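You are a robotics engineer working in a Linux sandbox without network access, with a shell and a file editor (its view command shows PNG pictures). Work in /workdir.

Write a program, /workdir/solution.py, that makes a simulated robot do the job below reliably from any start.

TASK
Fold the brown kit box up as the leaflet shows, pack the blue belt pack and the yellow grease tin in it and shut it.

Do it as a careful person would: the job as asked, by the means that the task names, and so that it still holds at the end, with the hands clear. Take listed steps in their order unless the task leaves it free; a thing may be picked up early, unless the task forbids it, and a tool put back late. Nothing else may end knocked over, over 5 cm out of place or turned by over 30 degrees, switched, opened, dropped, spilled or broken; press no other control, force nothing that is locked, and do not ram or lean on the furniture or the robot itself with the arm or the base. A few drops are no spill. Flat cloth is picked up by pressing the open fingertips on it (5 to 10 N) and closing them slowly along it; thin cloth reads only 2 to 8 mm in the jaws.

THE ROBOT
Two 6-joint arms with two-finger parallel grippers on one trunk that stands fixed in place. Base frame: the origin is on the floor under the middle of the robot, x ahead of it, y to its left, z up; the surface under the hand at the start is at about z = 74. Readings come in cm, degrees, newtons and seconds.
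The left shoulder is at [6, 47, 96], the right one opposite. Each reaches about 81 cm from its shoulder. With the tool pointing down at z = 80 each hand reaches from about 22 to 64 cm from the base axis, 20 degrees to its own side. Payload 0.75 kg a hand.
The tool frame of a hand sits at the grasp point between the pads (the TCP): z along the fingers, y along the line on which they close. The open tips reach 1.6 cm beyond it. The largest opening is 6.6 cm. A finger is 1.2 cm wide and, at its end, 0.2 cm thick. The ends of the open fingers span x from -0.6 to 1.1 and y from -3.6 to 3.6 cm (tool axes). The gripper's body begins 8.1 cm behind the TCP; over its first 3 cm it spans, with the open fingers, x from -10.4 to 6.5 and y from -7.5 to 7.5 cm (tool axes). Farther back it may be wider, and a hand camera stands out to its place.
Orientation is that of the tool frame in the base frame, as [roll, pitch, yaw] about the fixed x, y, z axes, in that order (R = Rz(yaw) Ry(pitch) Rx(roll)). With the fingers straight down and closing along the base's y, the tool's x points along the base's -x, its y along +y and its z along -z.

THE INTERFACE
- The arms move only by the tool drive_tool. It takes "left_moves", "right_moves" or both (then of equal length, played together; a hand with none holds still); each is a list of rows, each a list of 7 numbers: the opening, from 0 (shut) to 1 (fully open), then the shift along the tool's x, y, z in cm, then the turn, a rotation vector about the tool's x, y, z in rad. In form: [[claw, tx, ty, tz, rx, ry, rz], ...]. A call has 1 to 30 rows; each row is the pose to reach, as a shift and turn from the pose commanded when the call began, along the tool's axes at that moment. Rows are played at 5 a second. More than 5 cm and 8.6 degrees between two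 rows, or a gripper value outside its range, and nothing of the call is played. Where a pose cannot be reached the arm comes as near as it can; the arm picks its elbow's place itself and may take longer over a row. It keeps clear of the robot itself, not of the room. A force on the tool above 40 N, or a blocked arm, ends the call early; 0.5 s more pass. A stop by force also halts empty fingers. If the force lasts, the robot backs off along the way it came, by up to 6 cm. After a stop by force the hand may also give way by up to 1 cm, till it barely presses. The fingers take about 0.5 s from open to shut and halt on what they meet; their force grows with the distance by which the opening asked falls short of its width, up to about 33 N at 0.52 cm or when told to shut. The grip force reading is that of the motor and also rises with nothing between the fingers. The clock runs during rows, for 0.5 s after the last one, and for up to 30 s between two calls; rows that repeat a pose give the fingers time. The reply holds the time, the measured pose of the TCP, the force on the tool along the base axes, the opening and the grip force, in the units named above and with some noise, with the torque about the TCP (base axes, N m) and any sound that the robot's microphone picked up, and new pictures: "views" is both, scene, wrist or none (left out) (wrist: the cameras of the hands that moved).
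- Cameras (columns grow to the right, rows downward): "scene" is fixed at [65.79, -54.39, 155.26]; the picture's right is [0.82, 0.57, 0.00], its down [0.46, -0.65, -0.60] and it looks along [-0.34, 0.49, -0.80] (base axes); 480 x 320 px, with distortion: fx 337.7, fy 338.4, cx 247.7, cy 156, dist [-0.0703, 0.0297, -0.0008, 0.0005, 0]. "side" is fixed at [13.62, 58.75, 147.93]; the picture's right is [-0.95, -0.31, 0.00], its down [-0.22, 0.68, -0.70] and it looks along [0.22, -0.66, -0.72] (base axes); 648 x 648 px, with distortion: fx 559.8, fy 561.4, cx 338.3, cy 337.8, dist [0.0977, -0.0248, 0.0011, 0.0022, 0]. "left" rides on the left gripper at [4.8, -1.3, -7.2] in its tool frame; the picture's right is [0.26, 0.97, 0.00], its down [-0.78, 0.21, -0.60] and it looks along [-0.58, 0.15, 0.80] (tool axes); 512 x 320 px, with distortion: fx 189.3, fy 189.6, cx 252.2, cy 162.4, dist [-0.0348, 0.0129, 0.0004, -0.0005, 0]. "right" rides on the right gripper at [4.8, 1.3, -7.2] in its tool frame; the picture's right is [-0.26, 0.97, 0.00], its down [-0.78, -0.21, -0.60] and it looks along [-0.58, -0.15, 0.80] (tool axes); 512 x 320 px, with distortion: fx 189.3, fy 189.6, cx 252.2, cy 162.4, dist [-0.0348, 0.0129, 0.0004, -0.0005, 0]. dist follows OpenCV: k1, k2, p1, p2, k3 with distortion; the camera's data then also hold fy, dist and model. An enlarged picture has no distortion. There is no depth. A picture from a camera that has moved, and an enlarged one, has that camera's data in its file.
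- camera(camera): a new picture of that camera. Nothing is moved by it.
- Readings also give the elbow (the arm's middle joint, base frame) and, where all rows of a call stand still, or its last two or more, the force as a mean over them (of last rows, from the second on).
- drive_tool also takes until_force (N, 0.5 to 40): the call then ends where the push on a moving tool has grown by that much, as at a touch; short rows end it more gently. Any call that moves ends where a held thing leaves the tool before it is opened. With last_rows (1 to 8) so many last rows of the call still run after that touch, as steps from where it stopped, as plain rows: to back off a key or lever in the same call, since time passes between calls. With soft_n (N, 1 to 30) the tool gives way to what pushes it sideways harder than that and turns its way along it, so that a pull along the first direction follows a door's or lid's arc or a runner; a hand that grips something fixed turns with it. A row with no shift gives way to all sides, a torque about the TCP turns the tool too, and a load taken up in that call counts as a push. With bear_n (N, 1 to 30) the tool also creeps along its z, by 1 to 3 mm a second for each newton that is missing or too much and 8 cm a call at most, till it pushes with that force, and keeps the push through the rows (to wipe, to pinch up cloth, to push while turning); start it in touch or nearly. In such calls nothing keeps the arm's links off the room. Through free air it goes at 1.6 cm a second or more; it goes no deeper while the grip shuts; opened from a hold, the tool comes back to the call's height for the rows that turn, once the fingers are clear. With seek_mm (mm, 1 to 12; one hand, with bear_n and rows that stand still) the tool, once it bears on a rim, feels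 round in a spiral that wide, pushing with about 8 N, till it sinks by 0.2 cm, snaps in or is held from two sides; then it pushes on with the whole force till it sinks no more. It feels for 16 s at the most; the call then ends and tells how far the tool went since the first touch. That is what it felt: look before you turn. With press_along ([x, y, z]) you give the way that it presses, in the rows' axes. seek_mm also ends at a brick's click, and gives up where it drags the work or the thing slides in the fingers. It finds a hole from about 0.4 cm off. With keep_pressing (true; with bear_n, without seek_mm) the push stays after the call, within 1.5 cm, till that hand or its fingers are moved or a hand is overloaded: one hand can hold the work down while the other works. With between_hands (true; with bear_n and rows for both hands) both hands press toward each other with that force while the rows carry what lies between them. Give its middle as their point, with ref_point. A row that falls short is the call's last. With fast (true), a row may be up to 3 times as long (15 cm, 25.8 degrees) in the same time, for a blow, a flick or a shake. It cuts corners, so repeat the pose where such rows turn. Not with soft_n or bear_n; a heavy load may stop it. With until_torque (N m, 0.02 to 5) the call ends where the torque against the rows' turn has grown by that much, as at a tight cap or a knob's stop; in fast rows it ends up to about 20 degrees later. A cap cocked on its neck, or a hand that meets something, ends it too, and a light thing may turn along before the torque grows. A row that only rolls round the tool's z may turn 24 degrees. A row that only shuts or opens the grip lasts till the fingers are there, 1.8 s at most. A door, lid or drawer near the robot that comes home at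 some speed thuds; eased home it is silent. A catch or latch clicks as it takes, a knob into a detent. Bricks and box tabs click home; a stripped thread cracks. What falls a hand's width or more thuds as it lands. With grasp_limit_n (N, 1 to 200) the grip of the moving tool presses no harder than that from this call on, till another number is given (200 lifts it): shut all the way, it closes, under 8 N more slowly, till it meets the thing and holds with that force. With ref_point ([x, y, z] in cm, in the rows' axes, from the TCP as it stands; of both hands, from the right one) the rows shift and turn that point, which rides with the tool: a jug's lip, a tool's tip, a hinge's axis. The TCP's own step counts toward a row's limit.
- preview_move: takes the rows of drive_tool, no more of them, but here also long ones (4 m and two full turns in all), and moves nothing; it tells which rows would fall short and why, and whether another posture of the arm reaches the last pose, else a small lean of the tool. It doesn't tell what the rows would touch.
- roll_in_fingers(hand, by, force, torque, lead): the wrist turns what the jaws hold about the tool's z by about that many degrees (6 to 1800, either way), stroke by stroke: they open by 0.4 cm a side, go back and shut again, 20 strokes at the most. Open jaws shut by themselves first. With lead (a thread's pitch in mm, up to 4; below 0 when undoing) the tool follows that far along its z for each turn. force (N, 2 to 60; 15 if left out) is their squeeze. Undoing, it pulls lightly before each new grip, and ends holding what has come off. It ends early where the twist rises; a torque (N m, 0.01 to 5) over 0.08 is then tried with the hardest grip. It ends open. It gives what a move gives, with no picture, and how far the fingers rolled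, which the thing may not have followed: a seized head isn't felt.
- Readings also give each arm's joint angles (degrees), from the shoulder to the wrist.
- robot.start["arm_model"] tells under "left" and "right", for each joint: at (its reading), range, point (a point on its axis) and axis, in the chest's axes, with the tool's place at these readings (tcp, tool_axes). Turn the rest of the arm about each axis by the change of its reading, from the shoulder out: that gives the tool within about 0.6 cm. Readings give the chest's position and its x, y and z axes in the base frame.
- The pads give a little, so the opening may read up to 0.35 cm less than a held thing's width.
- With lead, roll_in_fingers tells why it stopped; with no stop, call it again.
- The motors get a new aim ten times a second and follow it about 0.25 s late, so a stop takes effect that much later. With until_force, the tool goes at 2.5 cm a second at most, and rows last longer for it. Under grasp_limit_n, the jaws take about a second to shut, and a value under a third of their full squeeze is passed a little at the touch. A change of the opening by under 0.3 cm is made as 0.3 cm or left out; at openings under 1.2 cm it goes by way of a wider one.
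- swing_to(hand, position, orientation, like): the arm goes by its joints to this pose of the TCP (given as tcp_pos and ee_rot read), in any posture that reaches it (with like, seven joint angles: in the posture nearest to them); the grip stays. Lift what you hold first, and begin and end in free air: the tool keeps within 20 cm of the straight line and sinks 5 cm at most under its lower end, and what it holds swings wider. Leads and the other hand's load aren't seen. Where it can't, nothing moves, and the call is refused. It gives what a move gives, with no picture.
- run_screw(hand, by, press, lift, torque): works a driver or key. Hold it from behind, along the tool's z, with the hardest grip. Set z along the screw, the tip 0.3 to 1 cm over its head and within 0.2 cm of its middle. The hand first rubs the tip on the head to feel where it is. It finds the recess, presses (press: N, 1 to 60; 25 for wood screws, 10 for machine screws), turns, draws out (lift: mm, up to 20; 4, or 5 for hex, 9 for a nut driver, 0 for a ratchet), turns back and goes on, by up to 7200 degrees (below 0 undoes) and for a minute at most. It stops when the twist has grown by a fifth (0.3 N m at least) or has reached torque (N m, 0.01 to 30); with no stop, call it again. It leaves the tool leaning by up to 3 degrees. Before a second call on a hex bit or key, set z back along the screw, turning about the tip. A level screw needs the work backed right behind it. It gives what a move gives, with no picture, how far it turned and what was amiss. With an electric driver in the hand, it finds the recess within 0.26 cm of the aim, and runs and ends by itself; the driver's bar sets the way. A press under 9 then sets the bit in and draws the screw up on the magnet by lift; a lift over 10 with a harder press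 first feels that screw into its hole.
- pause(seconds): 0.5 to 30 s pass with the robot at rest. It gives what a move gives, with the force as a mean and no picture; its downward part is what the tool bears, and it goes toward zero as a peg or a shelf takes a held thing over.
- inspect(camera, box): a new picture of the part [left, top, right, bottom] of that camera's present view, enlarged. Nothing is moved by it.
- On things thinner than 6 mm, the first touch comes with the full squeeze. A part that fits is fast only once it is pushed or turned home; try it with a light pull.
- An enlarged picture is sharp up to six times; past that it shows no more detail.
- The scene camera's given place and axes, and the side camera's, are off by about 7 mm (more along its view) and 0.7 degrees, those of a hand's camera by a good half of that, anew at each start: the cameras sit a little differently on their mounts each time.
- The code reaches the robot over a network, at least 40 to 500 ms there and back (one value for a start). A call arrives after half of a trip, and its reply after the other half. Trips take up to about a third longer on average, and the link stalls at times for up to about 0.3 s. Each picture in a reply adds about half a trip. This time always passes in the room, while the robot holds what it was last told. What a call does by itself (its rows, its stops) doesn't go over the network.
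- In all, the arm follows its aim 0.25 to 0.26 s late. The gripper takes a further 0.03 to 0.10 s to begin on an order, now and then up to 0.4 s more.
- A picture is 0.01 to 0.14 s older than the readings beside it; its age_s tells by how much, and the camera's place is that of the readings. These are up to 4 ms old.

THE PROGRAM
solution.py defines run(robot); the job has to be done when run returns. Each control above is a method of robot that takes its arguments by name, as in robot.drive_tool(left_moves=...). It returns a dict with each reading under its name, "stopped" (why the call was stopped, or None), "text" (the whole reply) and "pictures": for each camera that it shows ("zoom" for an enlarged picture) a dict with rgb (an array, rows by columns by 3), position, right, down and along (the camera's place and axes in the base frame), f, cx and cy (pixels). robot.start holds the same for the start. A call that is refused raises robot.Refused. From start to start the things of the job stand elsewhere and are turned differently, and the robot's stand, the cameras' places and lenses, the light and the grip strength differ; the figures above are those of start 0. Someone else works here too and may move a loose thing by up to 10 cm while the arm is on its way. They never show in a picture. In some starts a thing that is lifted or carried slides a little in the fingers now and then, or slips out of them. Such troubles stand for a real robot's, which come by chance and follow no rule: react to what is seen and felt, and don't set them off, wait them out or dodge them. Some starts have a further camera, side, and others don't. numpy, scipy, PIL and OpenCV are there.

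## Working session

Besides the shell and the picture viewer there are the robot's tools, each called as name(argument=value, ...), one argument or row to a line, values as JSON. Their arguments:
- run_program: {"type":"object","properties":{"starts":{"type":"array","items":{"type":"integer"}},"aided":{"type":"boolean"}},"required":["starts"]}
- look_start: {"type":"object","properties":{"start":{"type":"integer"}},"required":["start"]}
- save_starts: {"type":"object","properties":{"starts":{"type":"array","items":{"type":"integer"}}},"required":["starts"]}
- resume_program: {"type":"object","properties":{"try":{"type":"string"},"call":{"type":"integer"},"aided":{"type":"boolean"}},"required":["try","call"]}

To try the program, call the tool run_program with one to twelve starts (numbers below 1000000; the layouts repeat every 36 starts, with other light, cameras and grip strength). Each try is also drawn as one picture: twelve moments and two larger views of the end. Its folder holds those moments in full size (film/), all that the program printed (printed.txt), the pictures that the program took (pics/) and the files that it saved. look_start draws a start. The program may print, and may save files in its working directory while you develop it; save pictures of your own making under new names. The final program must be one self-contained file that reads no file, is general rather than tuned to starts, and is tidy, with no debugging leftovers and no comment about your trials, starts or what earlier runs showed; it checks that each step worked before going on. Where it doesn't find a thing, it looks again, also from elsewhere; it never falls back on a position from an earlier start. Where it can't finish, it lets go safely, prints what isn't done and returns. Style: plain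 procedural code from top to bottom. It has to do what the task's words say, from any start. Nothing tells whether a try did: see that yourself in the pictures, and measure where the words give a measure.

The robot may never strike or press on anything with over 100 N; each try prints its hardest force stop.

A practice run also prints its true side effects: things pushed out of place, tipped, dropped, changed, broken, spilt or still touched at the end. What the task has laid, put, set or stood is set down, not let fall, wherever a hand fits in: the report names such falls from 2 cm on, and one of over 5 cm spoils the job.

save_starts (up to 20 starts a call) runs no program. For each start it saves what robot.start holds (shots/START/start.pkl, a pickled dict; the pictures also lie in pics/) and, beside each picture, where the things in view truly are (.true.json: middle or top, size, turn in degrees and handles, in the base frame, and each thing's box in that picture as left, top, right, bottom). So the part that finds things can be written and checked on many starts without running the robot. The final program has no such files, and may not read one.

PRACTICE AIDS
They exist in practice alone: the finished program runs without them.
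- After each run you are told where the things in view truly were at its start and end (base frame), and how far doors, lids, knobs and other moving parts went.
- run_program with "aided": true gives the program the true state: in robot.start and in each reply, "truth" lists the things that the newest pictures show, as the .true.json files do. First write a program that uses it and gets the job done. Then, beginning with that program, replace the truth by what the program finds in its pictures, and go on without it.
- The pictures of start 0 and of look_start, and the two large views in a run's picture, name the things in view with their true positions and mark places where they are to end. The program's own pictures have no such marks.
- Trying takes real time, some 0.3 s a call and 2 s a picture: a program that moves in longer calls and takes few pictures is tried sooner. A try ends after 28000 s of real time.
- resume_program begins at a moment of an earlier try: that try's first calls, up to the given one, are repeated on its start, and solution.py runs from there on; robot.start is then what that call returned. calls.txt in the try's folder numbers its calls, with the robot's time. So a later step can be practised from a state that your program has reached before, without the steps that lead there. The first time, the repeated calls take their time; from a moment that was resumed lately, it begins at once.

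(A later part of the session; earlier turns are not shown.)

```bash
cd /workdir && cat src/g_plan.py; for r in 109 110; do echo == $r; cut -c1-170 runs/${r}_start38/log.txt | tail -32; done
```

```text
# ---------------------------------------------------------------- finding room for both hands

HOLD_FORCE = 18
HOLDING = attitudes((0, 15, 30, 43), 8)
FLOOR_PLACES = grid((-6, -3, 0, 3, 6), (-5.5, -2, 2, 5.5))
LID_PLACES = grid((-6, -3, 0, 3, 6), (16.5, 19.5, 22.5, 25))


def stop(tip, R, grip, side=0, push=(0, 0, 0), bends=None):
    """A place for a fingertip, with the tool's axes and a force to exert, all in the box frame.
    The stops that tell how the card is bent at that moment are the ones checked for room."""
    return SimpleNamespace(tip=vec(*tip), R=R, grip=grip, side=side, push=vec(*push), bends=bends)


def in_world(s, pose=None):
    R, t = box_axes(pose)
    tcp = s.tip - s.R @ (TIP + vec(0, s.side * s.grip * OPENING / 2, 0))
    return t + R @ tcp, R @ s.R, s.grip, R @ s.push


def tip_drop(R):
    """How far a fingertip's lowest corner lies under its middle."""
    return 0.62 * abs(R[2, 0]) + 0.1 * abs(R[2, 1]) + 0.04


def bundle(ways, cards):
    """Ways (cost, stops) as arrays, with what it costs each hand to pass the card at each checked stop."""
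    keys = [[s for s in stops if s.bends is not None] for _, stops in ways]
    tip, R, grip, side, push = (np.array([[getattr(s, field) for s in stops] for stops in keys])
                                for field in ("tip", "R", "grip", "side", "push"))
    tcp = tip - R @ TIP - R[..., 1] * (side * grip * OPENING / 2)[..., None]
    costs = {}
    for hand in HANDS:
        centres = hand_balls(hand, tcp, R, grip)
        gaps = [card_gap(centres[:, k], *trees) for k, trees in enumerate(cards)]
        costs[hand] = vec(*(cost for cost, _ in ways)) + tightness(np.min(gaps, 0), 2)
    return SimpleNamespace(stops=[stops for _, stops in ways], costs=costs, tip=tip, tcp=tcp, R=R, grip=grip, push=push)


def holds_on(places, force=HOLD_FORCE):
    """Ways in which shut fingers may press on the card; staying where a hand presses already is the cheapest."""
    ways = [(0.5 * np.arccos(-R[2, 2]), [stop((x, y, CARD + tip_drop(R)), R, 0, 0, -force * UP, {})])
            for x, y in places for R in HOLDING]
    held = [now.arm[hand].hold for hand in HANDS if now.arm[hand].hold]
    return ways + [(-0.5, [s]) for s in held if length(places - s.tip[:2]).min() < 1]


def make_job(name, ways, holds, state):
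    """A piece of work for one hand while the other holds the card, with the creases as in state.
    Each help by that other hand comes with the checked stops of the work during which it is given."""
    bends = [s.bends for s in ways[0][1] if s.bends is not None]
    points = [card_points({**state, **bent}) for bent in bends]
    cards = [(raised(all_of_it), raised(card_points({**state, **bent}, bent))) for all_of_it, bent in zip(points, bends)]
    around = [(raised(np.vstack(points)),)] * sum(s.bends is not None for s in holds[0][1])
    work = bundle(ways, cards)
    holds = bundle(holds, around)
    for plan in now.failed:  # a way that has been tried in vain, and those much like it, are less welcome
        if plan.job.name == name:
            work.costs[plan.hand] += 0.5 * np.exp(-4 * np.abs(work.R - work.R[plan.index]).max((1, 2, 3)))
            holds.costs[OTHER[plan.hand]] += 0.4 * (length(holds.tip[:, 0] - plan.helps[0][0].tip) < 1)
    return SimpleNamespace(name=name, work=work, helps=[(holds, slice(None))], card=np.vstack(points)[::3])


def table_gap(points):
    return (points @ now.table.inward - now.table.corner).min(-1)


def postures(hand, ways, pose, index=slice(None)):
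    R, t = box_axes(pose)
    return inverse(hand, ways.tcp[index] @ R.T + t, R @ ways.R[index])


def rate(hand, ways, pose, things, limit=np.inf, most=500):
    """The ways that a hand can take with the box at a pose, cheapest first: index, cost and the balls swept."""
    R, t = box_axes(pose)
    index = np.flatnonzero(ways.costs[hand] < limit)
    q = postures(hand, ways, pose, index)
    cost = ways.costs[hand][index] + joint_cost(q).max(1)
    cost[np.abs(np.diff(q, axis=1)).max((1, 2), initial=0) > 1.5] = np.inf
    keep = np.argsort(cost)[:min(most, np.sum(cost < limit))]
    index, q, cost = index[keep], q[keep], cost[keep]
    swept, tips = balls(hand, q, ways.grip[index]), ways.tip[index] @ R.T + t
    cost += tightness(room_gap(swept, things).min(1), 2)
    cost += np.where(tips[..., 2] < TABLE + 1, tightness(table_gap(tips) + 1, 3), 0).max(1)
    q = q - now.arm[hand].offset + joint_torques(hand, q, ways.push[index] @ R.T) / STIFFNESS
    told = balls(hand, q, ways.grip[index])  # the robot guards itself by the postures that it is told to take
    cost += tightness((plate_gap(told) - RADII).min((1, 2)), 0.5) + tightness(np.degrees(Q_HIGH - q).min((1, 2)) - 2.5, 2)
    hardest = told[:, [np.argmax(length(ways.push[0]))]]
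    order = np.argsort(cost)[:np.sum(cost < limit)]
    return index[order], cost[order], np.concatenate([swept, hardest], 1)[order]


def card_room(points, pose):
    """The cost of having card at these points of the box frame, for the leaflet and the robot's plate."""
    R, t = box_axes(pose)
    points = points @ R.T + t
    gaps = np.r_[leaflet_gap(points) + 0.5, plate_gap(points[points[:, 2] > TABLE + SLOT])]
    return 0.5 * tightness(gaps.min(), 2.5)


def choose(job, pose, things, limit=np.inf):
    """The best hand and way for a job, and the best ways for the other hand to help."""
    best = SimpleNamespace(job=job, cost=limit, hand=None)
    base = card_room(job.card, pose)
    if job.name in SIZES:
        match_grasps(job, pose)
    for hand in HANDS if base < limit else ():
        works = rate(hand, job.work, pose, things, best.cost - base)
        if len(works[0]) == 0:
            continue
        rated = [rate(OTHER[hand], ways, pose, things, best.cost - base - works[1][0]) for ways, _ in job.helps]
        for i, cost, swept in list(zip(*works))[:12]:
            total, helps = base + cost, []
            for (ways, during), (index, costs, held) in zip(job.helps, rated):
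                twist = np.cross(job.work.tip[i] - ways.tip[index, :1], job.work.push[i])[:, during, 2]
                costs = costs + np.abs(twist).max(1, initial=0) / 50
                near = np.flatnonzero(total + costs < best.cost)
                if len(near) == 0:
                    break
                costs = costs[near] + tightness(arm_gap(held[near], swept[during]).min(1) - 1.5, 3)
                total, helps = total + costs.min(), helps + [ways.stops[index[near[costs.argmin()]]]]
            if total < best.cost and len(helps) == len(rated):
                best = SimpleNamespace(job=job, cost=total, hand=hand, index=i, stops=job.work.stops[i], swept=swept,
                                       helps=helps)
    return best


def approach(hand, s, above=1.5):
    p, R, grip, _ = in_world(s)
    q = inverse(hand, p + UP * above, R)
    if np.isnan(q).any():
        raise Trouble("the %s hand can't reach" % hand)
    travel(hand, q, grip)


def follow(hand, stops, pace=0.8, **options):
    play({hand: line(hand, [in_world(s) for s in stops], pace)}, **options)


def bearing(hand, push=(0, 0, 0)):
    """Rows for the holding hand to bear down, and to push sideways as well."""
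    arm = now.arm[hand]
    return line(hand, [(*forward(hand, arm.q), arm.grip, way(*(arm.hold.push + push)))])


def touch_down(hand, s):
    """Set the fingers lightly on a place; tell whether they came to rest at its height."""
    approach(hand, s)
    follow(hand, [stop(s.tip, s.R, 0, 0, -2 * UP)], 0.6)
    now.arm[hand].hold = s
    return abs(tip_at(hand)[2] - s.tip[2]) < 0.55


def take_hold(plan):
    """Have the other hand hold the card for a plan; tell whether it does so where it should."""
    holder, s = OTHER[plan.hand], plan.helps[0][0]
    if now.arm[holder].hold is s and length(tip_at(holder) - s.tip) < 1:
        follow(holder, [s], rest=0)
        return True
    let_go(holder)
    retire(plan.hand)
    landed = touch_down(holder, s)
    if landed:
        play({holder: bearing(holder)})
    else:
        retire(holder)
    before = world(*s.tip)
    look_at_box()
    return landed and now.arm[holder].hold is s and length(world(*s.tip) - before) < 1
== 109
  957    l th -90 FL=70 g (-7,5.9) d -6.4 off -34.3 | f1 (-5.9,18.2) f2 (-9.6,16.9) r -22.6 off -16.9 F 0 e (-0.6,0.2) 0.8 0 74.1
  960    l th -90 FL=70 g (-7,6) d -6.4 off -34.3 | f1 (-5.8,18.2) f2 (-9.6,16.9) r -22.5 off -16.9 F 0 e (-0.6,0.2) 0.8 0 74.1
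  963    l th -90 FL=70 g (-7,6) d -6.5 off -34.3 | f1 (31.3,5.1) f2 (26,6.5) r 13.0 off -6.5 F 0 e (-0.6,0.2) 0.8 0 74.1
  967    l th -90 FL=75 g (-7,6) d -3.0 off -34.7 | f1 (27.6,1.9) f2 (27.4,1.9) r 14.5 off -1.9 F 0 e (-0.6,0.2) 0.8 0 74.1
  980    l th -68 BW=22 FL=67 g (-6.7,5.8) d -2.2 off -32.6 | f1 (27.8,13.3) f2 (24.8,13.4) r 15.6 off -5.9 F 0 e (-0.5,-0.1) 0.8 1 74.2
  983    l th -68 BW=22 FL=67 g (-6.7,5.8) d -2.2 off -32.6 | f1 (29,15.5) f2 (22.9,17.1) r 15.2 off -10.1 F 0 e (-0.5,-0.1) 0.8 0 74.2
  983   lift LS=89 RS=90 LB=91 RB=90 FW=89 WT=87 IW=92 BW=22 LW=88 RW=90 FL=67 | LS=90 RS=90 LF=90 RF=90 LB=89 RB=91 FW=90 WT=90 IW=90 BW=21 LID=1 LW=100 RW=89 FL=67
  986    l th -68 BW=22 FL=67 g (-6.7,5.8) d -2.2 off -32.6 | f1 (32,1.7) f2 (32,1.7) r 17.8 off 7.6 F 0 e (-0.5,0.3) 1.0 0 74.2
  996    l th 13 BW=90 FL=67 g (-6.7,5.8) d 8.6 off -15.5 | f1 (11.1,4.8) f2 (6.7,9.7) r 4.4 off -0.0 F 2 e (-0.5,0.3) 1.0 0 74.2
 1000    l th 57 BW=90 FL=67 g (-6.7,5.7) d 6.1 off -5.1 | f1 (8.3,4.5) f2 (3.1,8.6) r 5.5 off -0.0 F 2 e (-0.5,0.3) 1.0 0 74.2
 1000    l th 57 BW=90 FL=67 g (-6.6,5.7) d 6.1 off -5.2 | f1 (8.4,4.5) f2 (3.2,8.5) r 5.4 off 0.0 F 5 e (-0.5,0.2) 1.0 0 74.1
 1002    l th 57 BW=90 FL=67 g (-6.6,5.7) d 6.0 off -5.2 | f1 (8.4,4.5) f2 (3.2,8.5) r 5.4 off -0.0 F 8 e (-0.5,0.2) 1.0 0 74.1
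 1007    r th 56 BW=90 FL=58 g (-11.5,15) d 5.9 off 4.2 | f1 (8.4,4.6) f2 (3.2,8.6) r 5.4 off 0.0 F 8 e (-0.7,-0.6) 1.0 0 74.1
 1011    r th 59 BW=87 FL=130 g (-4.7,8.6) d 4.1 off 0.8 | f1 (8.2,4.6) f2 (3,8.6) r 5.8 off 0.0 F 8 e (-0.7,-0.6) 1.0 0 74.1
 1013    l+r th 61 BW=85 FL=127 g (-4.7,7.9) d 4.4 off 0.8 | f1 (8.6,4.7) f2 (3.1,8.4) r 5.8 off 0.0 F 2 e (-0.6,-0.6) 1.0 0 74.1
 1014    l th 62 BW=85 FL=127 g (-4.8,7.8) d 4.3 off 0.8 | f1 (8.5,4.7) f2 (3.1,8.4) r 5.8 off 0.0 F 5 e (-0.5,-0.6) -0.0 0 74.1
 1016    l+r th 65 BW=85 FL=128 g (-4.8,7) d 4.4 off 0.8 | f1 (8.6,4.7) f2 (2.9,8.1) r 5.8 off 0.0 F 2 e (-0.5,-0.6) -0.0 0 74.1
 1017    l th 66 BW=85 FL=128 g (-4.8,7) d 4.3 off 0.9 | f1 (8.5,4.7) f2 (2.8,8) r 5.9 off 0.0 F 5 e (-0.5,-0.6) -0.0 0 74.1
 1019    l+r th 69 BW=86 FL=125 g (-5.3,6.5) d 4.0 off 0.9 | f1 (8.5,4.7) f2 (2.7,7.7) r 5.9 off 0.0 F 2 e (-0.5,-0.6) -0.0 0 74.1
 1020    l th 70 BW=86 FL=126 g (-5.3,6.4) d 3.8 off 0.9 | f1 (8.5,4.7) f2 (2.6,7.7) r 5.9 off 0.0 F 6 e (-0.5,-0.6) -0.0 0 74.1
 1022    l+r th 73 BW=86 FL=118 g (-6,6.3) d 3.2 off 0.8 | f1 (8.5,4.7) f2 (2.5,7.3) r 5.8 off 0.1 F 2 e (-0.5,-0.6) -0.0 0 74.1
 1023    l th 74 BW=86 FL=118 g (-6.1,6.3) d 3.1 off 0.8 | f1 (8.6,4.7) f2 (2.5,7.3) r 5.8 off 0.1 F 5 e (-0.5,-0.6) -0.0 0 74.1
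 1024    l th 74 BW=86 FL=118 g (-6.1,6.3) d 3.0 off 0.8 | f1 (8.6,4.7) f2 (2.5,7.3) r 5.8 off 0.1 F 8 e (-0.5,-0.6) -0.0 0 74.1
 1025    l th 74 BW=86 FL=118 g (-6.1,6.3) d 2.9 off 0.8 | f1 (8.5,4.7) f2 (2.5,7.3) r 5.8 off 0.1 F 11 e (-0.4,-0.5) -0.0 0 74.1
 1029    r th 74 BW=86 FL=93 g (-13.6,6.6) d 4.3 off 6.9 | f1 (8.5,4.7) f2 (2.5,7.2) r 5.8 off 0.1 F 11 e (-0.5,-0.6) -0.0 0 74.1
 1032    l th 91 BW=88 FL=87 g (-13.7,6.6) d -1.1 off 7.2 | f1 (8.7,4.2) f2 (2.2,5.6) r 5.6 off 0.1 F 4 e (-0.5,-0.6) -0.0 0 74.1
 1038    l th 91 BW=88 FL=86 g (-13.7,6.7) d -1.2 off 7.2 | f1 (20.5,16.6) f2 (14.1,18) r -6.4 off 12.3 F 0 e (-0.5,-0.6) -0.0 0 74.1
 1043    r th 91 BW=88 FL=86 g (-45.1,24.6) d -17.7 off 39.4 | f1 (20.5,16.7) f2 (14.1,18.1) r -6.4 off 12.4 F 0 e (-0.5,-0.6) -0.0 0 74.1
 1044    l th 91 BW=88 FL=86 g (-45.2,24.7) d -17.7 off 39.5 | f1 (26,24.5) f2 (19.8,24.6) r -12.3 off 18.8 F 0 e (-0.5,-0.6) -0.0 0 74.1
 1051    l th 91 BW=88 FL=86 g (-45.3,24.6) d -17.7 off 39.5 | f1 (-6.5,17.9) f2 (-12.7,17.4) r 20.3 off 12.2 F 0 e (-0.5,-0.6) -0.0 0 74.1
 1051 DONE lid LS=89/90 RS=90/90 LF=0/90 RF=0/90 LB=90/89 RB=90/91 FW=90/90 WT=88/90 IW=91/90 BW=88/87 LID=93/91 LW=88/100 RW=89/89 FL=86/90 (33,10,-20) e(0.4,-0.4,-0.5)
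 1051 END LS=89 RS=90 LB=90 RB=90 FW=90 WT=88 IW=91 BW=88 LID=93 LW=88 RW=89 FL=86 [([29.0, 11.8, 75.3], 70.0, 0), ([35.9, 9.7, 75.3], -6.0, 0)]
== 110
  938 PLAN lid l 1.1 (0,28.7) (-0.2,-0.3) 0 hold (0,-6.9) (-0.4,0.7)
  957    l th -90 FL=70 g (-7,5.9) d -6.4 off -34.2 | f1 (-5.8,18.1) f2 (-9.5,16.8) r -22.5 off -16.8 F 0 e (-0.6,0.2) 0.7 0 74.1
  960    l th -90 FL=70 g (-7,6) d -6.4 off -34.2 | f1 (-5.8,18.1) f2 (-9.5,16.8) r -22.5 off -16.8 F 0 e (-0.6,0.2) 0.8 0 74.1
  963    l th -90 FL=70 g (-7,6) d -6.5 off -34.2 | f1 (31.3,5.1) f2 (26,6.5) r 13.0 off -6.5 F 0 e (-0.6,0.2) 0.8 0 74.1
  967    l th -90 FL=75 g (-6.9,6) d -3.5 off -34.7 | f1 (27.7,1.8) f2 (27.5,1.9) r 14.5 off -1.9 F 0 e (-0.6,0.2) 0.8 0 74.1
  980    l th -68 BW=22 FL=67 g (-6.7,5.8) d -2.3 off -32.6 | f1 (27.8,13.3) f2 (24.8,13.4) r 15.5 off -5.9 F 0 e (-0.5,-0.1) 0.8 1 74.2
  983    l th -68 BW=22 FL=67 g (-6.7,5.8) d -2.3 off -32.6 | f1 (29,15.5) f2 (22.9,17.1) r 15.2 off -10.1 F 0 e (-0.5,-0.1) 0.8 0 74.2
  983   lift LS=89 RS=90 LB=91 RB=90 FW=89 WT=88 IW=92 BW=22 LW=88 RW=90 FL=67 | LS=90 RS=90 LF=90 RF=90 LB=89 RB=91 FW=90 WT=90 IW=90 BW=21 LID=1 LW=100 RW=89 FL=67
  985    l th -68 BW=22 FL=67 g (-6.7,5.8) d -2.3 off -32.6 | f1 (32,1.7) f2 (32,1.7) r 17.9 off 7.6 F 0 e (-0.5,0.2) 1.0 0 74.2
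  996    l th 12 BW=90 FL=67 g (-6.7,5.8) d 8.5 off -15.7 | f1 (11.2,4.8) f2 (6.8,9.7) r 4.4 off -0.0 F 2 e (-0.5,0.2) 1.0 0 74.2
  999    l th 57 BW=90 FL=66 g (-6.7,5.8) d 6.1 off -5.1 | f1 (8.3,4.6) f2 (3.1,8.6) r 5.5 off 0.0 F 2 e (-0.5,0.2) 1.0 0 74.2
 1000    l th 57 BW=90 FL=66 g (-6.6,5.8) d 6.0 off -5.2 | f1 (8.4,4.6) f2 (3.1,8.6) r 5.5 off 0.1 F 5 e (-0.5,0.1) 1.0 0 74.2
 1001    l th 57 BW=90 FL=66 g (-6.6,5.8) d 6.0 off -5.2 | f1 (8.4,4.6) f2 (3.2,8.6) r 5.4 off 0.0 F 8 e (-0.5,0.1) 1.0 0 74.1
 1003    r th 57 BW=90 FL=66 g (-6.6,5.8) d 5.9 off -5.3 | f1 (8.3,4.6) f2 (3.1,8.6) r 5.5 off 0.0 F 8 e (-0.6,-0.4) 1.0 0 74.1
 1004    r th 56 BW=90 FL=60 g (-6.8,6.3) d 5.4 off -5.4 | f1 (8.3,4.7) f2 (3.1,8.7) r 5.5 off 0.0 F 8 e (-0.6,-0.4) 1.0 0 74.1
 1005    r th 56 BW=90 FL=58 g (-7,6.7) d 5.3 off -5.1 | f1 (8.4,4.7) f2 (3.1,8.7) r 5.5 off 0.0 F 8 e (-0.7,-0.5) 1.0 0 74.1
 1006    r th 56 BW=90 FL=58 g (-7.2,7.2) d 5.3 off -4.6 | f1 (8.4,4.7) f2 (3.2,8.7) r 5.5 off 0.1 F 8 e (-0.7,-0.6) 1.0 0 74.1
 1007    r th 56 BW=90 FL=58 g (-9,7.4) d 6.9 off -3.7 | f1 (8.4,4.7) f2 (3.1,8.7) r 5.5 off 0.0 F 8 e (-0.7,-0.6) 1.0 0 74.1
 1008    r th 56 BW=90 FL=58 g (-10.8,7.6) d 8.4 off -2.8 | f1 (8.4,4.7) f2 (3.2,8.7) r 5.5 off 0.0 F 8 e (-0.8,-0.6) 1.0 0 74.1
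 1010    r th 56 BW=90 FL=58 g (-11.1,11.3) d 7.2 off 0.7 | f1 (8.4,4.7) f2 (3.1,8.7) r 5.5 off 0.0 F 8 e (-0.8,-0.6) 1.0 0 74.1
 1012    r th 56 BW=90 FL=58 g (-11.4,15) d 5.9 off 4.1 | f1 (8.4,4.7) f2 (3.1,8.7) r 5.5 off 0.0 F 8 e (-0.8,-0.6) 1.0 0 74.1
 1012 END LS=89 RS=90 LF=90 RF=90 LB=91 RB=91 FW=90 WT=88 IW=91 BW=90 LID=55 LW=88 RW=89 FL=58 [([28.9, 11.9, 75.3], 71.0, 0), ([35.7, 9.9, 75.3], -6.0, 0)]
```

```bash
cd /workdir && cat src/f_look.py
```

```text
# ---------------------------------------------------------------- choosing where to look from

def attitudes(tilts, spins):
    """The tool's axes for fingers that lean from straight down by some angles, every way round."""
    return np.array([turn(np.radians(tilt) * rot_z(heading)[0]) @ DOWN @ rot_z(spin) for tilt in tilts
                     for heading in np.linspace(0, 2 * np.pi, 1 + tilt // 3, endpoint=False)
                     for spin in np.linspace(0, 2 * np.pi, spins, endpoint=False)])


VIEWING = attitudes((0, 14, 28), 10)


def vantages(hand, eyes):
    """For each of some places, the postures in free air that put a hand's camera there."""
    card = raised(card_points())
    for eye in eyes:
        q = inverse(hand, eye - VIEWING @ now.arm[hand].camera.at, VIEWING)
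        q = q[np.isfinite(joint_cost(q))]
        q = q[free_gap(hand, q, 1, card) > 3] if len(q) else q
        if len(q):
            yield eye, q


def shown(hand, eye, q, points):
    """Which points a hand's camera would show from each of some postures."""
    other = now.arm[OTHER[hand]]
    pixels = project(now.arm[hand].camera.cam, (points - eye) @ camera_pose(hand, q)[1])
    clear = cv2.erode(past_fingers(hand, OPENING), np.ones((15, 15)))
    return sample(clear, pixels, 0) * in_sight(eye, points, balls(OTHER[hand], other.q, other.grip))


def telling_spots(eye, name, angle):
    """The spots on the table that would look different from an eye if a crease had another angle."""
    differing = silhouette(eye, now.angles, 0.7) != silhouette(eye, {**now.angles, name: angle}, 0.7)
    return np.argwhere(differing.T[..., None]) * 0.7 - (REACH, REACH, 0)


def box_views(hand, name=None):
    """Postures for a look at the box, and how well each would tell its pose and the angle of one crease."""
    R, t = box_axes()
    qs, merits = [np.zeros((0, 6))], [np.zeros(0)]
    for eye, q in vantages(hand, grid(range(-12, 13, 6), range(-14, 29, 7), (25, 33)) @ R.T + t):
        _, _, points, out = outline(in_box(eye), now.angles)
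        seen = shown(hand, eye, q, points @ R.T + t)
        pulls = np.c_[out, (points[:, 0] * out[:, 1] - points[:, 1] * out[:, 0]) / 12]
        pulls *= (np.where(points[:, 2] < 1, 25, 12) / length(points - in_box(eye)))[:, None]
        merit = np.log(np.linalg.eigvalsh(np.einsum("vp,pi,pj->vij", seen, pulls, pulls))[:, 0] + 0.1)
        if name:
            angle = now.angles[name]
            areas = [shown(hand, eye, q, telling_spots(in_box(eye), name, other) @ R.T + t).sum(1) / 2
                     for other in ((angle - 15, 0) if angle > 15 else (angle + 20, angle + 60))]
            merit += 1.5 * np.log(0.5 + np.min(areas, 0).clip(0, 15))
        qs.append(q)
        merits.append(merit - 0.5 * joint_cost(q))
    return np.vstack(qs), np.concatenate(merits)


def thing_views(hand, thing):
    """Postures for a look at a loose thing, the better the closer, and the less the arm has to change."""
    centre = vec(*thing.pose[:2], TABLE + 1)
    ring = centre + grid((-1, 0, 1), (-1, 0, 1), (0,)) * (thing.size / 2 + 1) @ rot_z(thing.pose[2]).T
    qs, merits = [np.zeros((0, 6))], [np.zeros(0)]
    for eye, q in vantages(hand, centre + grid(range(-12, 13, 4), range(-12, 13, 4), (17, 22, 28))):
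        awkward = length(eye - centre) / 5 + 0.5 * joint_cost(q) + length(q - now.arm[hand].q)
        qs.append(q)
        merits.append(2 * shown(hand, eye, q, ring).sum(1) - awkward)
    return np.vstack(qs), np.concatenate(merits)


def pictures_from(views, count):
    """Take pictures from the best of some postures of either hand, each time from somewhere else."""
    views = {hand: (q, merits - 0.25 * length(q - now.arm[hand].q)) for hand, (q, merits) in views.items() if len(q)}
    for _ in range(count if views else 0):
        hand = max(views, key=lambda h: views[h][1].max())
        q, merits = views[hand]
        card = raised(card_points())
        best = np.argsort(-merits)[:60]
        best = best[free_gap(hand, q[best], 1, card) > 2]
        if len(best):
            travel(hand, q[best[0]], 1, rest=3)
            yield shoot(hand)
        merits -= 3 * np.exp(-length(q - now.arm[hand].q) / 0.5) + (len(best) == 0)


# ---------------------------------------------------------------- keeping track of the work

def free_hands():
    return [hand for hand in HANDS if not now.arm[hand].hold]


def read_box(shot, name, margin):
    """Update the box's pose and creases from a picture, if it bears them out. A named crease may be far
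    from what is expected, and has to be told by some margin."""
    before, better_by = (now.box, now.angles), margin
    for far in (3, 12):
        now.box, expected = search(shot, now.box, far, [{**now.angles, **shape} for shape in rough_shapes(name)])
        for _ in range(2 if name else 1):
            if name:
                shape, better_by = guess_shape(shot, name, expected)
                now.angles = {**now.angles, **shape}
            loose = [crease for crease, angle in now.angles.items() if angle != 0 and crease not in now.locked]
            fit = fit_outline(shot, now.box, (1, 1, 0.15, 0.25, 0.25, 3), loose)
            now.box = pose_of(fit)
        if fit.share > 0.7 and fit.count > 35 and better_by >= margin:
            now.angles = {crease: min(angle, 100) for crease, angle in fit.angles.items()}
            for thing in now.things:
                seen = spot_thing(shot, thing.name)
                if seen and length(seen.pose[:2] - thing.pose[:2]) > 2:
                    thing.pose = seen.pose
            return True
        now.box, now.angles = before
    return False


def look_at_box(name=None):
    """See where the box is and how it is folded: from more places if need be, and at last all over the table."""
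    for count, margin, lost in ((2, 5, False), (3, 4, False), (4, -np.inf, False), (3, -np.inf, True)):
        if lost:
            find_blank(list(look_round(0)))
        views = {hand: box_views(hand, name) for hand in free_hands()}
        if any(read_box(shot, name, margin) for shot in pictures_from(views, count)):
            return
        for hand in HANDS:
            retire(hand)
    raise Trouble("the box can't be made out")


def look_at_thing(thing, hand):
    """See where a loose thing is: with one hand from close by, or else in a new look round."""
    def find(shots):
        for shot in shots:
            seen = spot_thing(shot, thing.name)
            if seen:
                thing.pose = seen.pose
                return True
        return False

    for _ in range(2):
        expected = thing.pose
        close = pictures_from({hand: thing_views(hand, thing)}, 3)
        if not (find(close) or find(look_round(0)) or find(look_round(1))):
            raise Trouble("the %s can't be found" % thing.name)
        if length(thing.pose[:2] - expected[:2]) < 3:
            return


# ---------------------------------------------------------------- the first look round

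def look_round(attempt):
    """Pictures of the whole table from high over it."""
    for hand in HANDS:
        let_go(hand)
        travel(hand, rest_joints(hand, z=107), 1)
    for hand in HANDS[::-1]:
        s, aside = SIGN[hand], (0, 7, -7)[attempt]
        for x, y, tilt, heading, spin in ((26, 28, 0, 0, 0), (35, 27, 18, 0, -25), (30, 14, 32, 0, 0),
                                          (34, 6, 15, 40, 10), (28, 10, 0, 0, 40)):
            R = turn(np.radians(tilt) * rot_z(np.radians(s * heading - 90))[:, 0]) @ DOWN @ rot_z(np.radians(s * spin))
            travel(hand, inverse(hand, vec(x + abs(aside) / 2, -s * (y + aside), 109), R), 1, rest=3)
            yield shoot(hand)
        travel(hand, rest_joints(hand, z=107), 1)


def fit_blank(shots, pose, far):
    fits = [fit_outline(shot, search(shot, pose, far, [now.angles])[0] if far else pose, (2, 2, 1.5, 3, 3, 3))
            for shot in shots]
    return [fit for fit in fits if fit.share > 0.75 and fit.count > 45]


def find_blank(shots):
    """Find the blank anywhere in reach, and which of its ends is the lid."""
    middle, turns = vec(38, 5, 0), np.radians(np.arange(0, 360, 5))
    scores = sum(maximum_filter(score, (3, 5, 5), mode=("wrap", "nearest", "nearest")) + 0.2 * score
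                 for score in (matches(shot, middle, turns, 26, now.angles) for shot in shots))
    first = best_match(scores, middle, turns)
    second = best_match(scores * (np.cos(middle[2] + turns - first[2]) < -0.9)[:, None, None], middle, turns)
    now.box, fits = max(((pose, fit_blank(shots, pose, 6)) for pose in (first, second)),
                        key=lambda found: sum(fit.count for fit in found[1]))
    return fits


def calibrate(fits):
    """Find the joints' offsets, the cameras' true places and the blank's pose that agree with all pictures."""
    seen = []
    for fit in fits:
        eye, axes = viewpoint(fit.shot)
        lever = np.eye(6)
        lever[:3, 3:] = np.radians(np.cross((eye - fit.origin) @ fit.axes, np.eye(3)).T)
        spread = np.linalg.inv(fit.information) + lever @ np.diag(np.repeat((0.05, 0.15), 3) ** 2) @ lever.T
        seen.append((fit.shot, (fit.origin - eye) @ axes, axes.T @ fit.axes, np.linalg.inv(np.linalg.cholesky(spread))))
    doubt = np.tile(np.r_[np.radians(np.full(6, 2)), 0.25, 0.25, 0.7, np.radians(np.full(3, 0.4))], 2)

    def misses(x):
        R, t = box_axes(now.box + x[24:])
        errors = dict(zip(HANDS, (x[:24] * doubt).reshape(2, 12)))
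        rows = [x[:24]]
        for shot, origin, blank, weight in seen:
            eye, axes = camera_pose(shot.hand, shot.q + errors[shot.hand][:6], errors[shot.hand][6:])
            rows.append(weight @ np.r_[(eye + axes @ origin - t) @ R, np.degrees(rotvec_of(R.T @ axes @ blank))])
        return np.concatenate(rows)

    x = least_squares(misses, least_squares(misses, np.zeros(27)).x, loss="soft_l1", f_scale=2).x
    now.box = now.box + x[24:]
    for hand, error in zip(HANDS, (x[:24] * doubt).reshape(2, 12)):
        arm = now.arm[hand]
        arm.q = arm.q + error[:6] - arm.offset
        arm.offset, arm.camera.error = error[:6], error[6:]


def close_pictures(hand, taken):
    """Pictures of the blank from postures that differ as much as can be."""
    q, merits = box_views(hand)
    q = q[merits > merits.max() - 1.3] if len(q) else q
    chosen = [shot.q for shot in taken if shot.hand == hand] + [now.arm[hand].q]
    for _ in range(6 if len(q) else 0):
        chosen.append(q[cdist(q * (2, 2, 2, 1, 1.5, 0.7), np.array(chosen) * (2, 2, 2, 1, 1.5, 0.7)).min(1).argmax()])
    left, shots = chosen[-6:], []
    while left:
        travel(hand, left.pop(np.argmin(length(np.array(left) - now.arm[hand].q))), 1, rest=3)
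        shots.append(shoot(hand))
    retire(hand)
    return shots


def survey():
    """Find the blank, the leaflet, the table's edge and the two things, and calibrate the arms on the blank."""
    for attempt in range(3):
        shots = list(look_round(attempt))
        fits = find_blank(shots)
        if {fit.shot.hand for fit in fits} != set(HANDS):
            continue
        calibrate(fits)
        now.leaflet = find_leaflet(shots, 2.5)
        for hand in HANDS:
            shots += close_pictures(hand, shots)
        calibrate(fit_blank(shots, now.box, 3))
        fits = fit_blank(shots, now.box, 0)
        if len(fits) < 12 or max(length(fit.origin - box_axes()[1]) for fit in fits) > 1.5:
            continue
        calibrate(fits)
        now.leaflet = None
        sightings = [[seen for seen in (spot_thing(shot, name) for shot in shots) if seen] for name in SIZES]
        if all(sightings):
            now.things = [min(seen, key=lambda thing: thing.slant) for seen in sightings]
            now.leaflet = find_leaflet(shots, 0.6)
            now.table = find_table(shots)
            return
    raise Trouble("the blank and the things to pack can't be made out")
```

```bash
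cd /workdir && sed -n 1,235p src/e_see.py
```

```text
# ---------------------------------------------------------------- pictures

def project(cam, points):
    """Pixels of points that are given in the camera's axes."""
    z = np.maximum(points[..., 2], 0.01)
    x, y = points[..., 0] / z, points[..., 1] / z
    k1, k2, p1, p2, k3 = cam["dist"]
    r2 = np.minimum(x * x + y * y, 3)
    k = 1 + r2 * (k1 + r2 * (k2 + r2 * k3))
    return np.stack([cam["f"] * (x * k + 2 * p1 * x * y + p2 * (r2 + 2 * x * x)) + cam["cx"],
                     cam["fy"] * (y * k + p1 * (r2 + 2 * y * y) + 2 * p2 * x * y) + cam["cy"]], -1)


def sample(image, pixels, order=1):
    return map_coordinates(image, [pixels[..., 1], pixels[..., 0]], order=order)


def given_pose(cam):
    return vec(*cam["position"]), np.column_stack([cam["right"], cam["down"], cam["along"]])


def note_camera(hand, cam):
    """Keep a hand camera's lens and its given place on the tool."""
    p, R = forward(hand, read_joints(hand))
    eye, axes = given_pose(cam)
    now.arm[hand].camera = SimpleNamespace(cam=cam, at=(eye - p) @ R, axes=R.T @ axes, error=np.zeros(6))


def camera_pose(hand, q, error=None):
    camera = now.arm[hand].camera
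    error = camera.error if error is None else error
    p, R = forward(hand, q)
    return p + R @ (camera.at + camera.axes @ error[:3]), R @ (camera.axes @ turn(error[3:]))


def past_fingers(hand, width):
    """Which pixels of a hand's camera look past its own fingers."""
    camera = now.arm[hand].camera
    clear = np.zeros(camera.cam["rgb"].shape[:2], np.uint8)
    clear[2:-2, 2:-2] = 1
    finger = np.vstack([grid((-0.9, 1.4), (-0.3, 0.6), (1.9,)), grid((-2.6, 2.6), (-0.3, 3.5), (-4.5,))])
    for side in (1, -1):
        pixels = project(camera.cam, ((finger + (0, width / 2, 0)) * (1, side, 1) - camera.at) @ camera.axes)
        cv2.fillConvexPoly(clear, cv2.convexHull(pixels.astype(np.int32)), 0)
    return clear


def develop(hand, cam):
    """A hand camera's picture in white balance, with how the arms stood when it was taken."""
    rgb = cv2.GaussianBlur(cam["rgb"].astype(np.float32), (0, 0), 0.7) + 8
    tint = np.log(rgb / rgb[..., 1:2])
    grey = (rgb[..., 1] > 55) & (np.abs(tint[..., 0] - tint[..., 2]) < 0.3)
    if grey.any():
        rgb /= np.exp(np.median(tint[grey], axis=0))
    camera, other = now.arm[hand].camera, now.arm[OTHER[hand]]
    eye, axes = given_pose(cam)
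    R = axes @ camera.axes.T
    return SimpleNamespace(hand=hand, cam=cam, q=inverse(hand, eye - R @ camera.at, R), rgb=rgb,
                           warmth=np.log(rgb[..., 0] / rgb[..., 2]), brown=rgb[..., 0] - rgb[..., 2],
                           clear=past_fingers(hand, jaws(hand)) * (rgb.max(-1) > 34),
                           beside=balls(OTHER[hand], other.q, other.grip))


def shoot(hand):
    return develop(hand, now.robot.camera(camera=hand)["pictures"][hand])


def viewpoint(shot):
    return camera_pose(shot.hand, shot.q + now.arm[shot.hand].offset)


def pixels_of(shot, points):
    eye, axes = viewpoint(shot)
    return project(shot.cam, (points - eye) @ axes)


def in_sight(eye, points, beside):
    """Which points are hidden neither by the other arm, nor by the robot's plate, nor by the leaflet."""
    rays = points - eye
    along = np.maximum(unit(rays) @ (beside - eye).T, 0)
    free = (length(beside - eye) ** 2 - along ** 2 > (RADII + 1) ** 2).all(-1)
    free &= (eye[0] + rays[..., 0] * (PLATE[1] - eye[2]) / rays[..., 2] > PLATE[0]) | (points[..., 2] > PLATE[1])
    return free & np.all([leaflet_gap(eye + k * rays) > 0 for k in (0.7, 0.85, 1)], 0)


def cardness(shot, pixels):
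    """From -1 where a picture is grey to 1 where it has the colour of card; 0 where it doesn't tell."""
    return sample(np.clip((shot.warmth - 0.22) / 0.12, -1, 1) * shot.clear, pixels)


# ---------------------------------------------------------------- seeing the box

REACH = 45  # outlines are drawn this far from the box's middle


def make_rim():
    """Points along the panels' edges: their panel, and their place on both faces, twice a little apart."""
    names, points = [], []
    for name, panel in PANELS.items():
        for a, b in zip(panel.outline, np.roll(panel.outline, -1, 0)):
            for t in np.arange(0.35, length(b - a) - 0.25, 0.5):
                p, ahead = a + unit(b - a) * t, a + unit(b - a) * (t + 0.05)
                if not (p[1] < -18.8 and 3.1 < abs(p[0]) < 7.1):  # the tabs stand out here
                    names.append(list(PANELS).index(name))
                    points.append([(*spot, z) for z in (0, CARD) for spot in (p, ahead)])
    return np.array(names), np.array(points)


RIM_PANEL, RIM = make_rim()


def folded(panels, points, angles):
    turns, shifts = (np.array(column)[panels] for column in zip(*placements(angles).values()))
    return points @ np.swapaxes(turns, 1, 2) + shifts[:, None]


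def shadow(eye, points):
    """The places on the table that lie behind points, seen from an eye; all in the box frame."""
    return eye[:2] + (points[..., :2] - eye[:2]) * eye[2] / np.maximum(eye[2] - points[..., 2:], 3)


def silhouette(eye, angles, cell):
    """A map of the table in the box frame, with 1 where the card hides it from an eye."""
    mask = np.zeros((int(2 * REACH / cell) + 1,) * 2, np.uint8)
    for name, (A, b) in placements(angles).items():
        corners = np.array([(*spot, z) for spot in PANELS[name].outline for z in (0, CARD)]) @ A.T + b
        cv2.fillConvexPoly(mask, cv2.convexHull((16 * (shadow(eye, corners) + REACH) / cell).astype(np.int32)), 1, 8, 4)
    return mask


def outline(eye, angles):
    """The rim points that an eye sees against the table: panel, place when flat, place now, and the way out."""
    placed = folded(RIM_PANEL, RIM, angles)
    spots, mask = shadow(eye, placed), silhouette(eye, angles, 0.1)
    across = unit((spots[:, 1] - spots[:, 0]) @ vec(0, 1, -1, 0).reshape(2, 2) + 1e-9)
    found = []
    for out in (across, -across):
        face = 2 * (np.sum((spots[:, 2] - spots[:, 0]) * out, -1) > 0)
        each = np.arange(len(face))
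        covered = [sample(mask, (spots[each, face] + d * out + REACH) / 0.1, 0) for d in (-0.7, -0.2, 0.2, 0.6, 1.1)]
        keep = (np.transpose(covered) == (1, 1, 0, 0, 0)).all(-1)
        found.append([column[keep] for column in (RIM_PANEL, RIM[each, face], placed[each, face], out)])
    return [np.concatenate(column) for column in zip(*found)]


def ground(shot, pose, cell, reach=REACH):
    """What a picture says of card on the table round a pose, as a map."""
    R, t = box_axes(pose)
    steps = np.arange(int(2 * reach / cell) + 1) * cell - reach
    points = grid(steps, steps, (0,))[:, (1, 0, 2)] @ R.T + t
    told = cardness(shot, pixels_of(shot, points)) * in_sight(viewpoint(shot)[0], points, shot.beside)
    return told.reshape(len(steps), -1).astype(np.float32)


def matches(shot, pose, turns, far, angles):
    """How well the card's silhouette fits a picture for some turns, and shifts in cm up to far, from a pose."""
    told = ground(shot, (*pose[:2], 0), 1, REACH + far)
    scores = []
    for yaw in pose[2] + turns:
        R, t = box_axes((*pose[:2], yaw))
        mask = silhouette((viewpoint(shot)[0] - t) @ R, angles, 0.25).astype(np.float32)
        mask = cv2.warpAffine(mask, cv2.getRotationMatrix2D((4 * REACH,) * 2, -np.degrees(yaw), 1), mask.shape)
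        mask = cv2.blur(2 * mask - cv2.dilate(mask, np.ones((21, 21))), (4, 4))[::4, ::4]
        scores.append(cv2.matchTemplate(told, np.ascontiguousarray(mask), cv2.TM_CCORR))
    return np.array(scores)


def best_match(scores, pose, turns):
    k, row, column = np.unravel_index(scores.argmax(), scores.shape)
    far = scores.shape[1] // 2
    return pose + (column - far, row - far, turns[k])


def search(shot, pose, far, outcomes):
    """The pose near a given one, and the one of some sets of creases, with which the card fits a picture best."""
    turns = np.radians(np.arange(-4, 5) * far / 3)
    scores, angles = max(((matches(shot, pose, turns, far, angles), angles) for angles in outcomes),
                         key=lambda found: found[0].max())
    return best_match(scores, pose, turns), angles


def lid_shapes(*grids):
    return [dict(zip(("back", "lid", "flap"), shape)) for ranges in grids for shape in grid(*ranges)]


def rough_shapes(name):
    """The lid may end in ways that have little in common: shut, stuck in the box, sprung up or fallen back."""
    if name != "lid":
        return [{}]
    return lid_shapes(((90,), (90, 70), (90,)), ((50,), (35, 50), (10, 60)), ((0, 20), (20, 45), (60,)))


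def shapes(name):
    """The angles that a crease may have, together with those of the creases that bend along with it."""
    if name in ("front", "top"):
        return [rolled(*angles) for angles in grid(range(0, 91, 6), range(0, 181, 10))]
    if name == "back":
        return [{"back": back, "lid": lid} for back, lid in grid(range(0, 61, 6), range(0, 61, 6))]
    if name == "lid":
        return lid_shapes(((90,), range(54, 91, 6), (60, 90)), (range(0, 67, 6), range(6, 67, 6), (0, 30, 60)))
    if name in SIDES:  # creasing a side levers its ears back
        return [{name: angle, **ears_of(name, ears)} for angle, ears in grid(range(0, 101, 4), range(0, -51, -10))]
    return [{name: angle} for angle in np.arange(-52.0 if name in EARS else 0.0, 112, 4)]


def guess_shape(shot, name, expected):
    """The shape in which the silhouette fits a picture best (in doubt, the one that is expected),
    and by how many square cm it fits better than with the first crease at quite another angle."""
    told, eye, options = ground(shot, now.box, 0.3), in_box(viewpoint(shot)[0]), shapes(name)
    angles, expected = np.array([list(shape.values()) for shape in options]), [expected[key] for key in options[0]]
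    scores = 0.3 ** 2 * vec(*(np.sum(told * silhouette(eye, {**now.angles, **shape}, 0.3)) for shape in options))
    best = np.argmax(scores - np.abs(angles - expected) @ (0.04, 0.1, 0.1)[:len(expected)])
    rivals = (np.abs(angles[:, 0] - angles[best, 0]) > 25) & (angles[:, 0] <= max(expected[0], 50))
    return options[best], scores[best] - scores[rivals].max(initial=-np.inf)


def find_edges(shot, pixels, normals, reach):
    """The nearest fall from brown to grey across each of some places in a picture, and whether there is one."""
    steps = np.arange(-reach - 1, reach + 1.01, 0.5)
    lines = pixels[:, None] + normals[:, None] * steps[:, None]
    profile = sample(shot.brown, lines)
    fall = profile[:, :-4] - profile[:, 4:]
    inside, outside = (cardness(shot, lines[:, 2:-2] + d * normals[:, None]) for d in (-2.5, 3))
    best = np.clip((fall * (inside > 0) * (outside < 0)).argmax(1), 1, fall.shape[1] - 2)
    before, peak, after = (fall[np.arange(len(best)), best + k] for k in (-1, 0, 1))
    fine = np.clip((before - after) / (2 * (before - 2 * peak + after) - 1e-6), -1, 1)
    edges = pixels + normals * (steps[best + 2] + fine / 2)[:, None]
    return edges, (peak > 5) & (cardness(shot, edges - 2.5 * normals) > 0) & (cardness(shot, edges + 3 * normals) < 0)


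def fit_outline(shot, pose, doubt, loose=()):
    """Lay the card's outline on the edges in a picture, by a small motion of it and by bending loose creases."""
    R, t = box_axes(pose)
    eye, axes = viewpoint(shot)
```

```bash
cd /workdir && ./sn.sh 110_start38:1001 110_start38:1006; ls runs/110_start38/ | head -30; sed -n 1,60p src/d_room.py
```

```text
calls.txt
ck_385_952.pkl
ck_387_957.pkl
ck_389_960.pkl
ck_395_983.pkl
data.pkl
film
film.png
log.txt
pics
printed.txt
snap_1001a_scene.png
snap_1001a_side.png
snap_1006b_scene.png
snap_1006b_side.png
solution.py
texts.txt
# ---------------------------------------------------------------- keeping clear of things

# An arm is a row of balls: three for each finger, the camera, the gripper's body, and the forearm.
FINGER_BALLS = [(0.25, 0.3, 0.4, 0.75), (0.2, 0.7, -1.8, 1.4), (0.2, 1.2, -5, 2.2)]
HAND_BALLS = np.array([(x, s * y, z, r) for s in (1, -1) for x, y, z, r in FINGER_BALLS]
                      + [(4.8, 0, -8.2, 1.8)] + [(0, y, -9.6, 2.2) for y in (-5.5, -2.7, 0, 2.7, 5.5)]
                      + [(-8.6, 0, -11.5, 3), (-4.5, 0, -12.5, 2.5), (0, 0, -13, 3.6), (0, 0, -17, 3.2)])
RADII = np.r_[HAND_BALLS[:, 3], np.full(7, 3.3)]
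PLATE = vec(17, 83.5)  # the front and the top of the plate that the arms stand on; they keep 1 cm off it
SLOT = 1.8  # card that is lower than this passes under that plate


def hand_balls(hand, p, R, grip):
    local = HAND_BALLS[:, :3] + np.zeros(np.shape(grip) + (1, 1))
    local[..., :6, 1] += np.multiply.outer(grip, vec(1, 1, 1, -1, -1, -1) * OPENING / 2)
    local[..., 6, 1] = 1.3 * SIGN[hand]
    return p[..., None, :] + local @ np.swapaxes(R, -1, -2)


def balls(hand, q, grip):
    p, R, points, _ = links(hand, q)
    forearm = np.linspace(points[..., 3, :], points[..., 2, :], 7, axis=-2)
    return np.concatenate([hand_balls(hand, p, R, grip), forearm], -2)


def arm_gap(ones, others):
    """How far each of some postures of one arm stays from all of some postures of the other."""
    gaps = cdist(ones.reshape(-1, 3), others.reshape(-1, 3)) - np.resize(RADII, others.size // 3)
    return (gaps.min(1).reshape(ones.shape[:-1]) - RADII).min(-1)


def leaflet_gap(points):
    """How far points are from the leaflet and the stand behind it."""
    if now.leaflet is None:
        return np.full(points.shape[:-1], np.inf)
    local = (points - now.leaflet.foot) @ now.leaflet.axes
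    local[..., 0] = np.abs(local[..., 0])
    return length(np.maximum(local - (21.3, 29.8, 0), 0)) - now.leaflet.doubt


def thing_gap(thing, points):
    local = np.abs((points - vec(*thing.pose[:2], TABLE)) @ rot_z(thing.pose[2]))
    return length(np.maximum(local - thing.size * (0.5, 0.5, 1), 0))


def plate_gap(points):
    return length(np.maximum(points[..., ::2] - PLATE, 0)) - 1


def room_gap(centres, things=None):
    """How far an arm's balls stay from the table, the robot's plate, the leaflet and the loose things."""
    gaps = [np.where(np.arange(len(RADII)) < 6, np.inf, centres[..., 2] - TABLE), leaflet_gap(centres), plate_gap(centres)]
    gaps += [thing_gap(thing, centres) + 0.3 for thing in (now.things if things is None else things)]
    return (np.min(gaps, 0) - RADII).min(-1)


def make_patches():
    """Points spread over each panel."""
    patches = {}
    for name, panel in PANELS.items():
```

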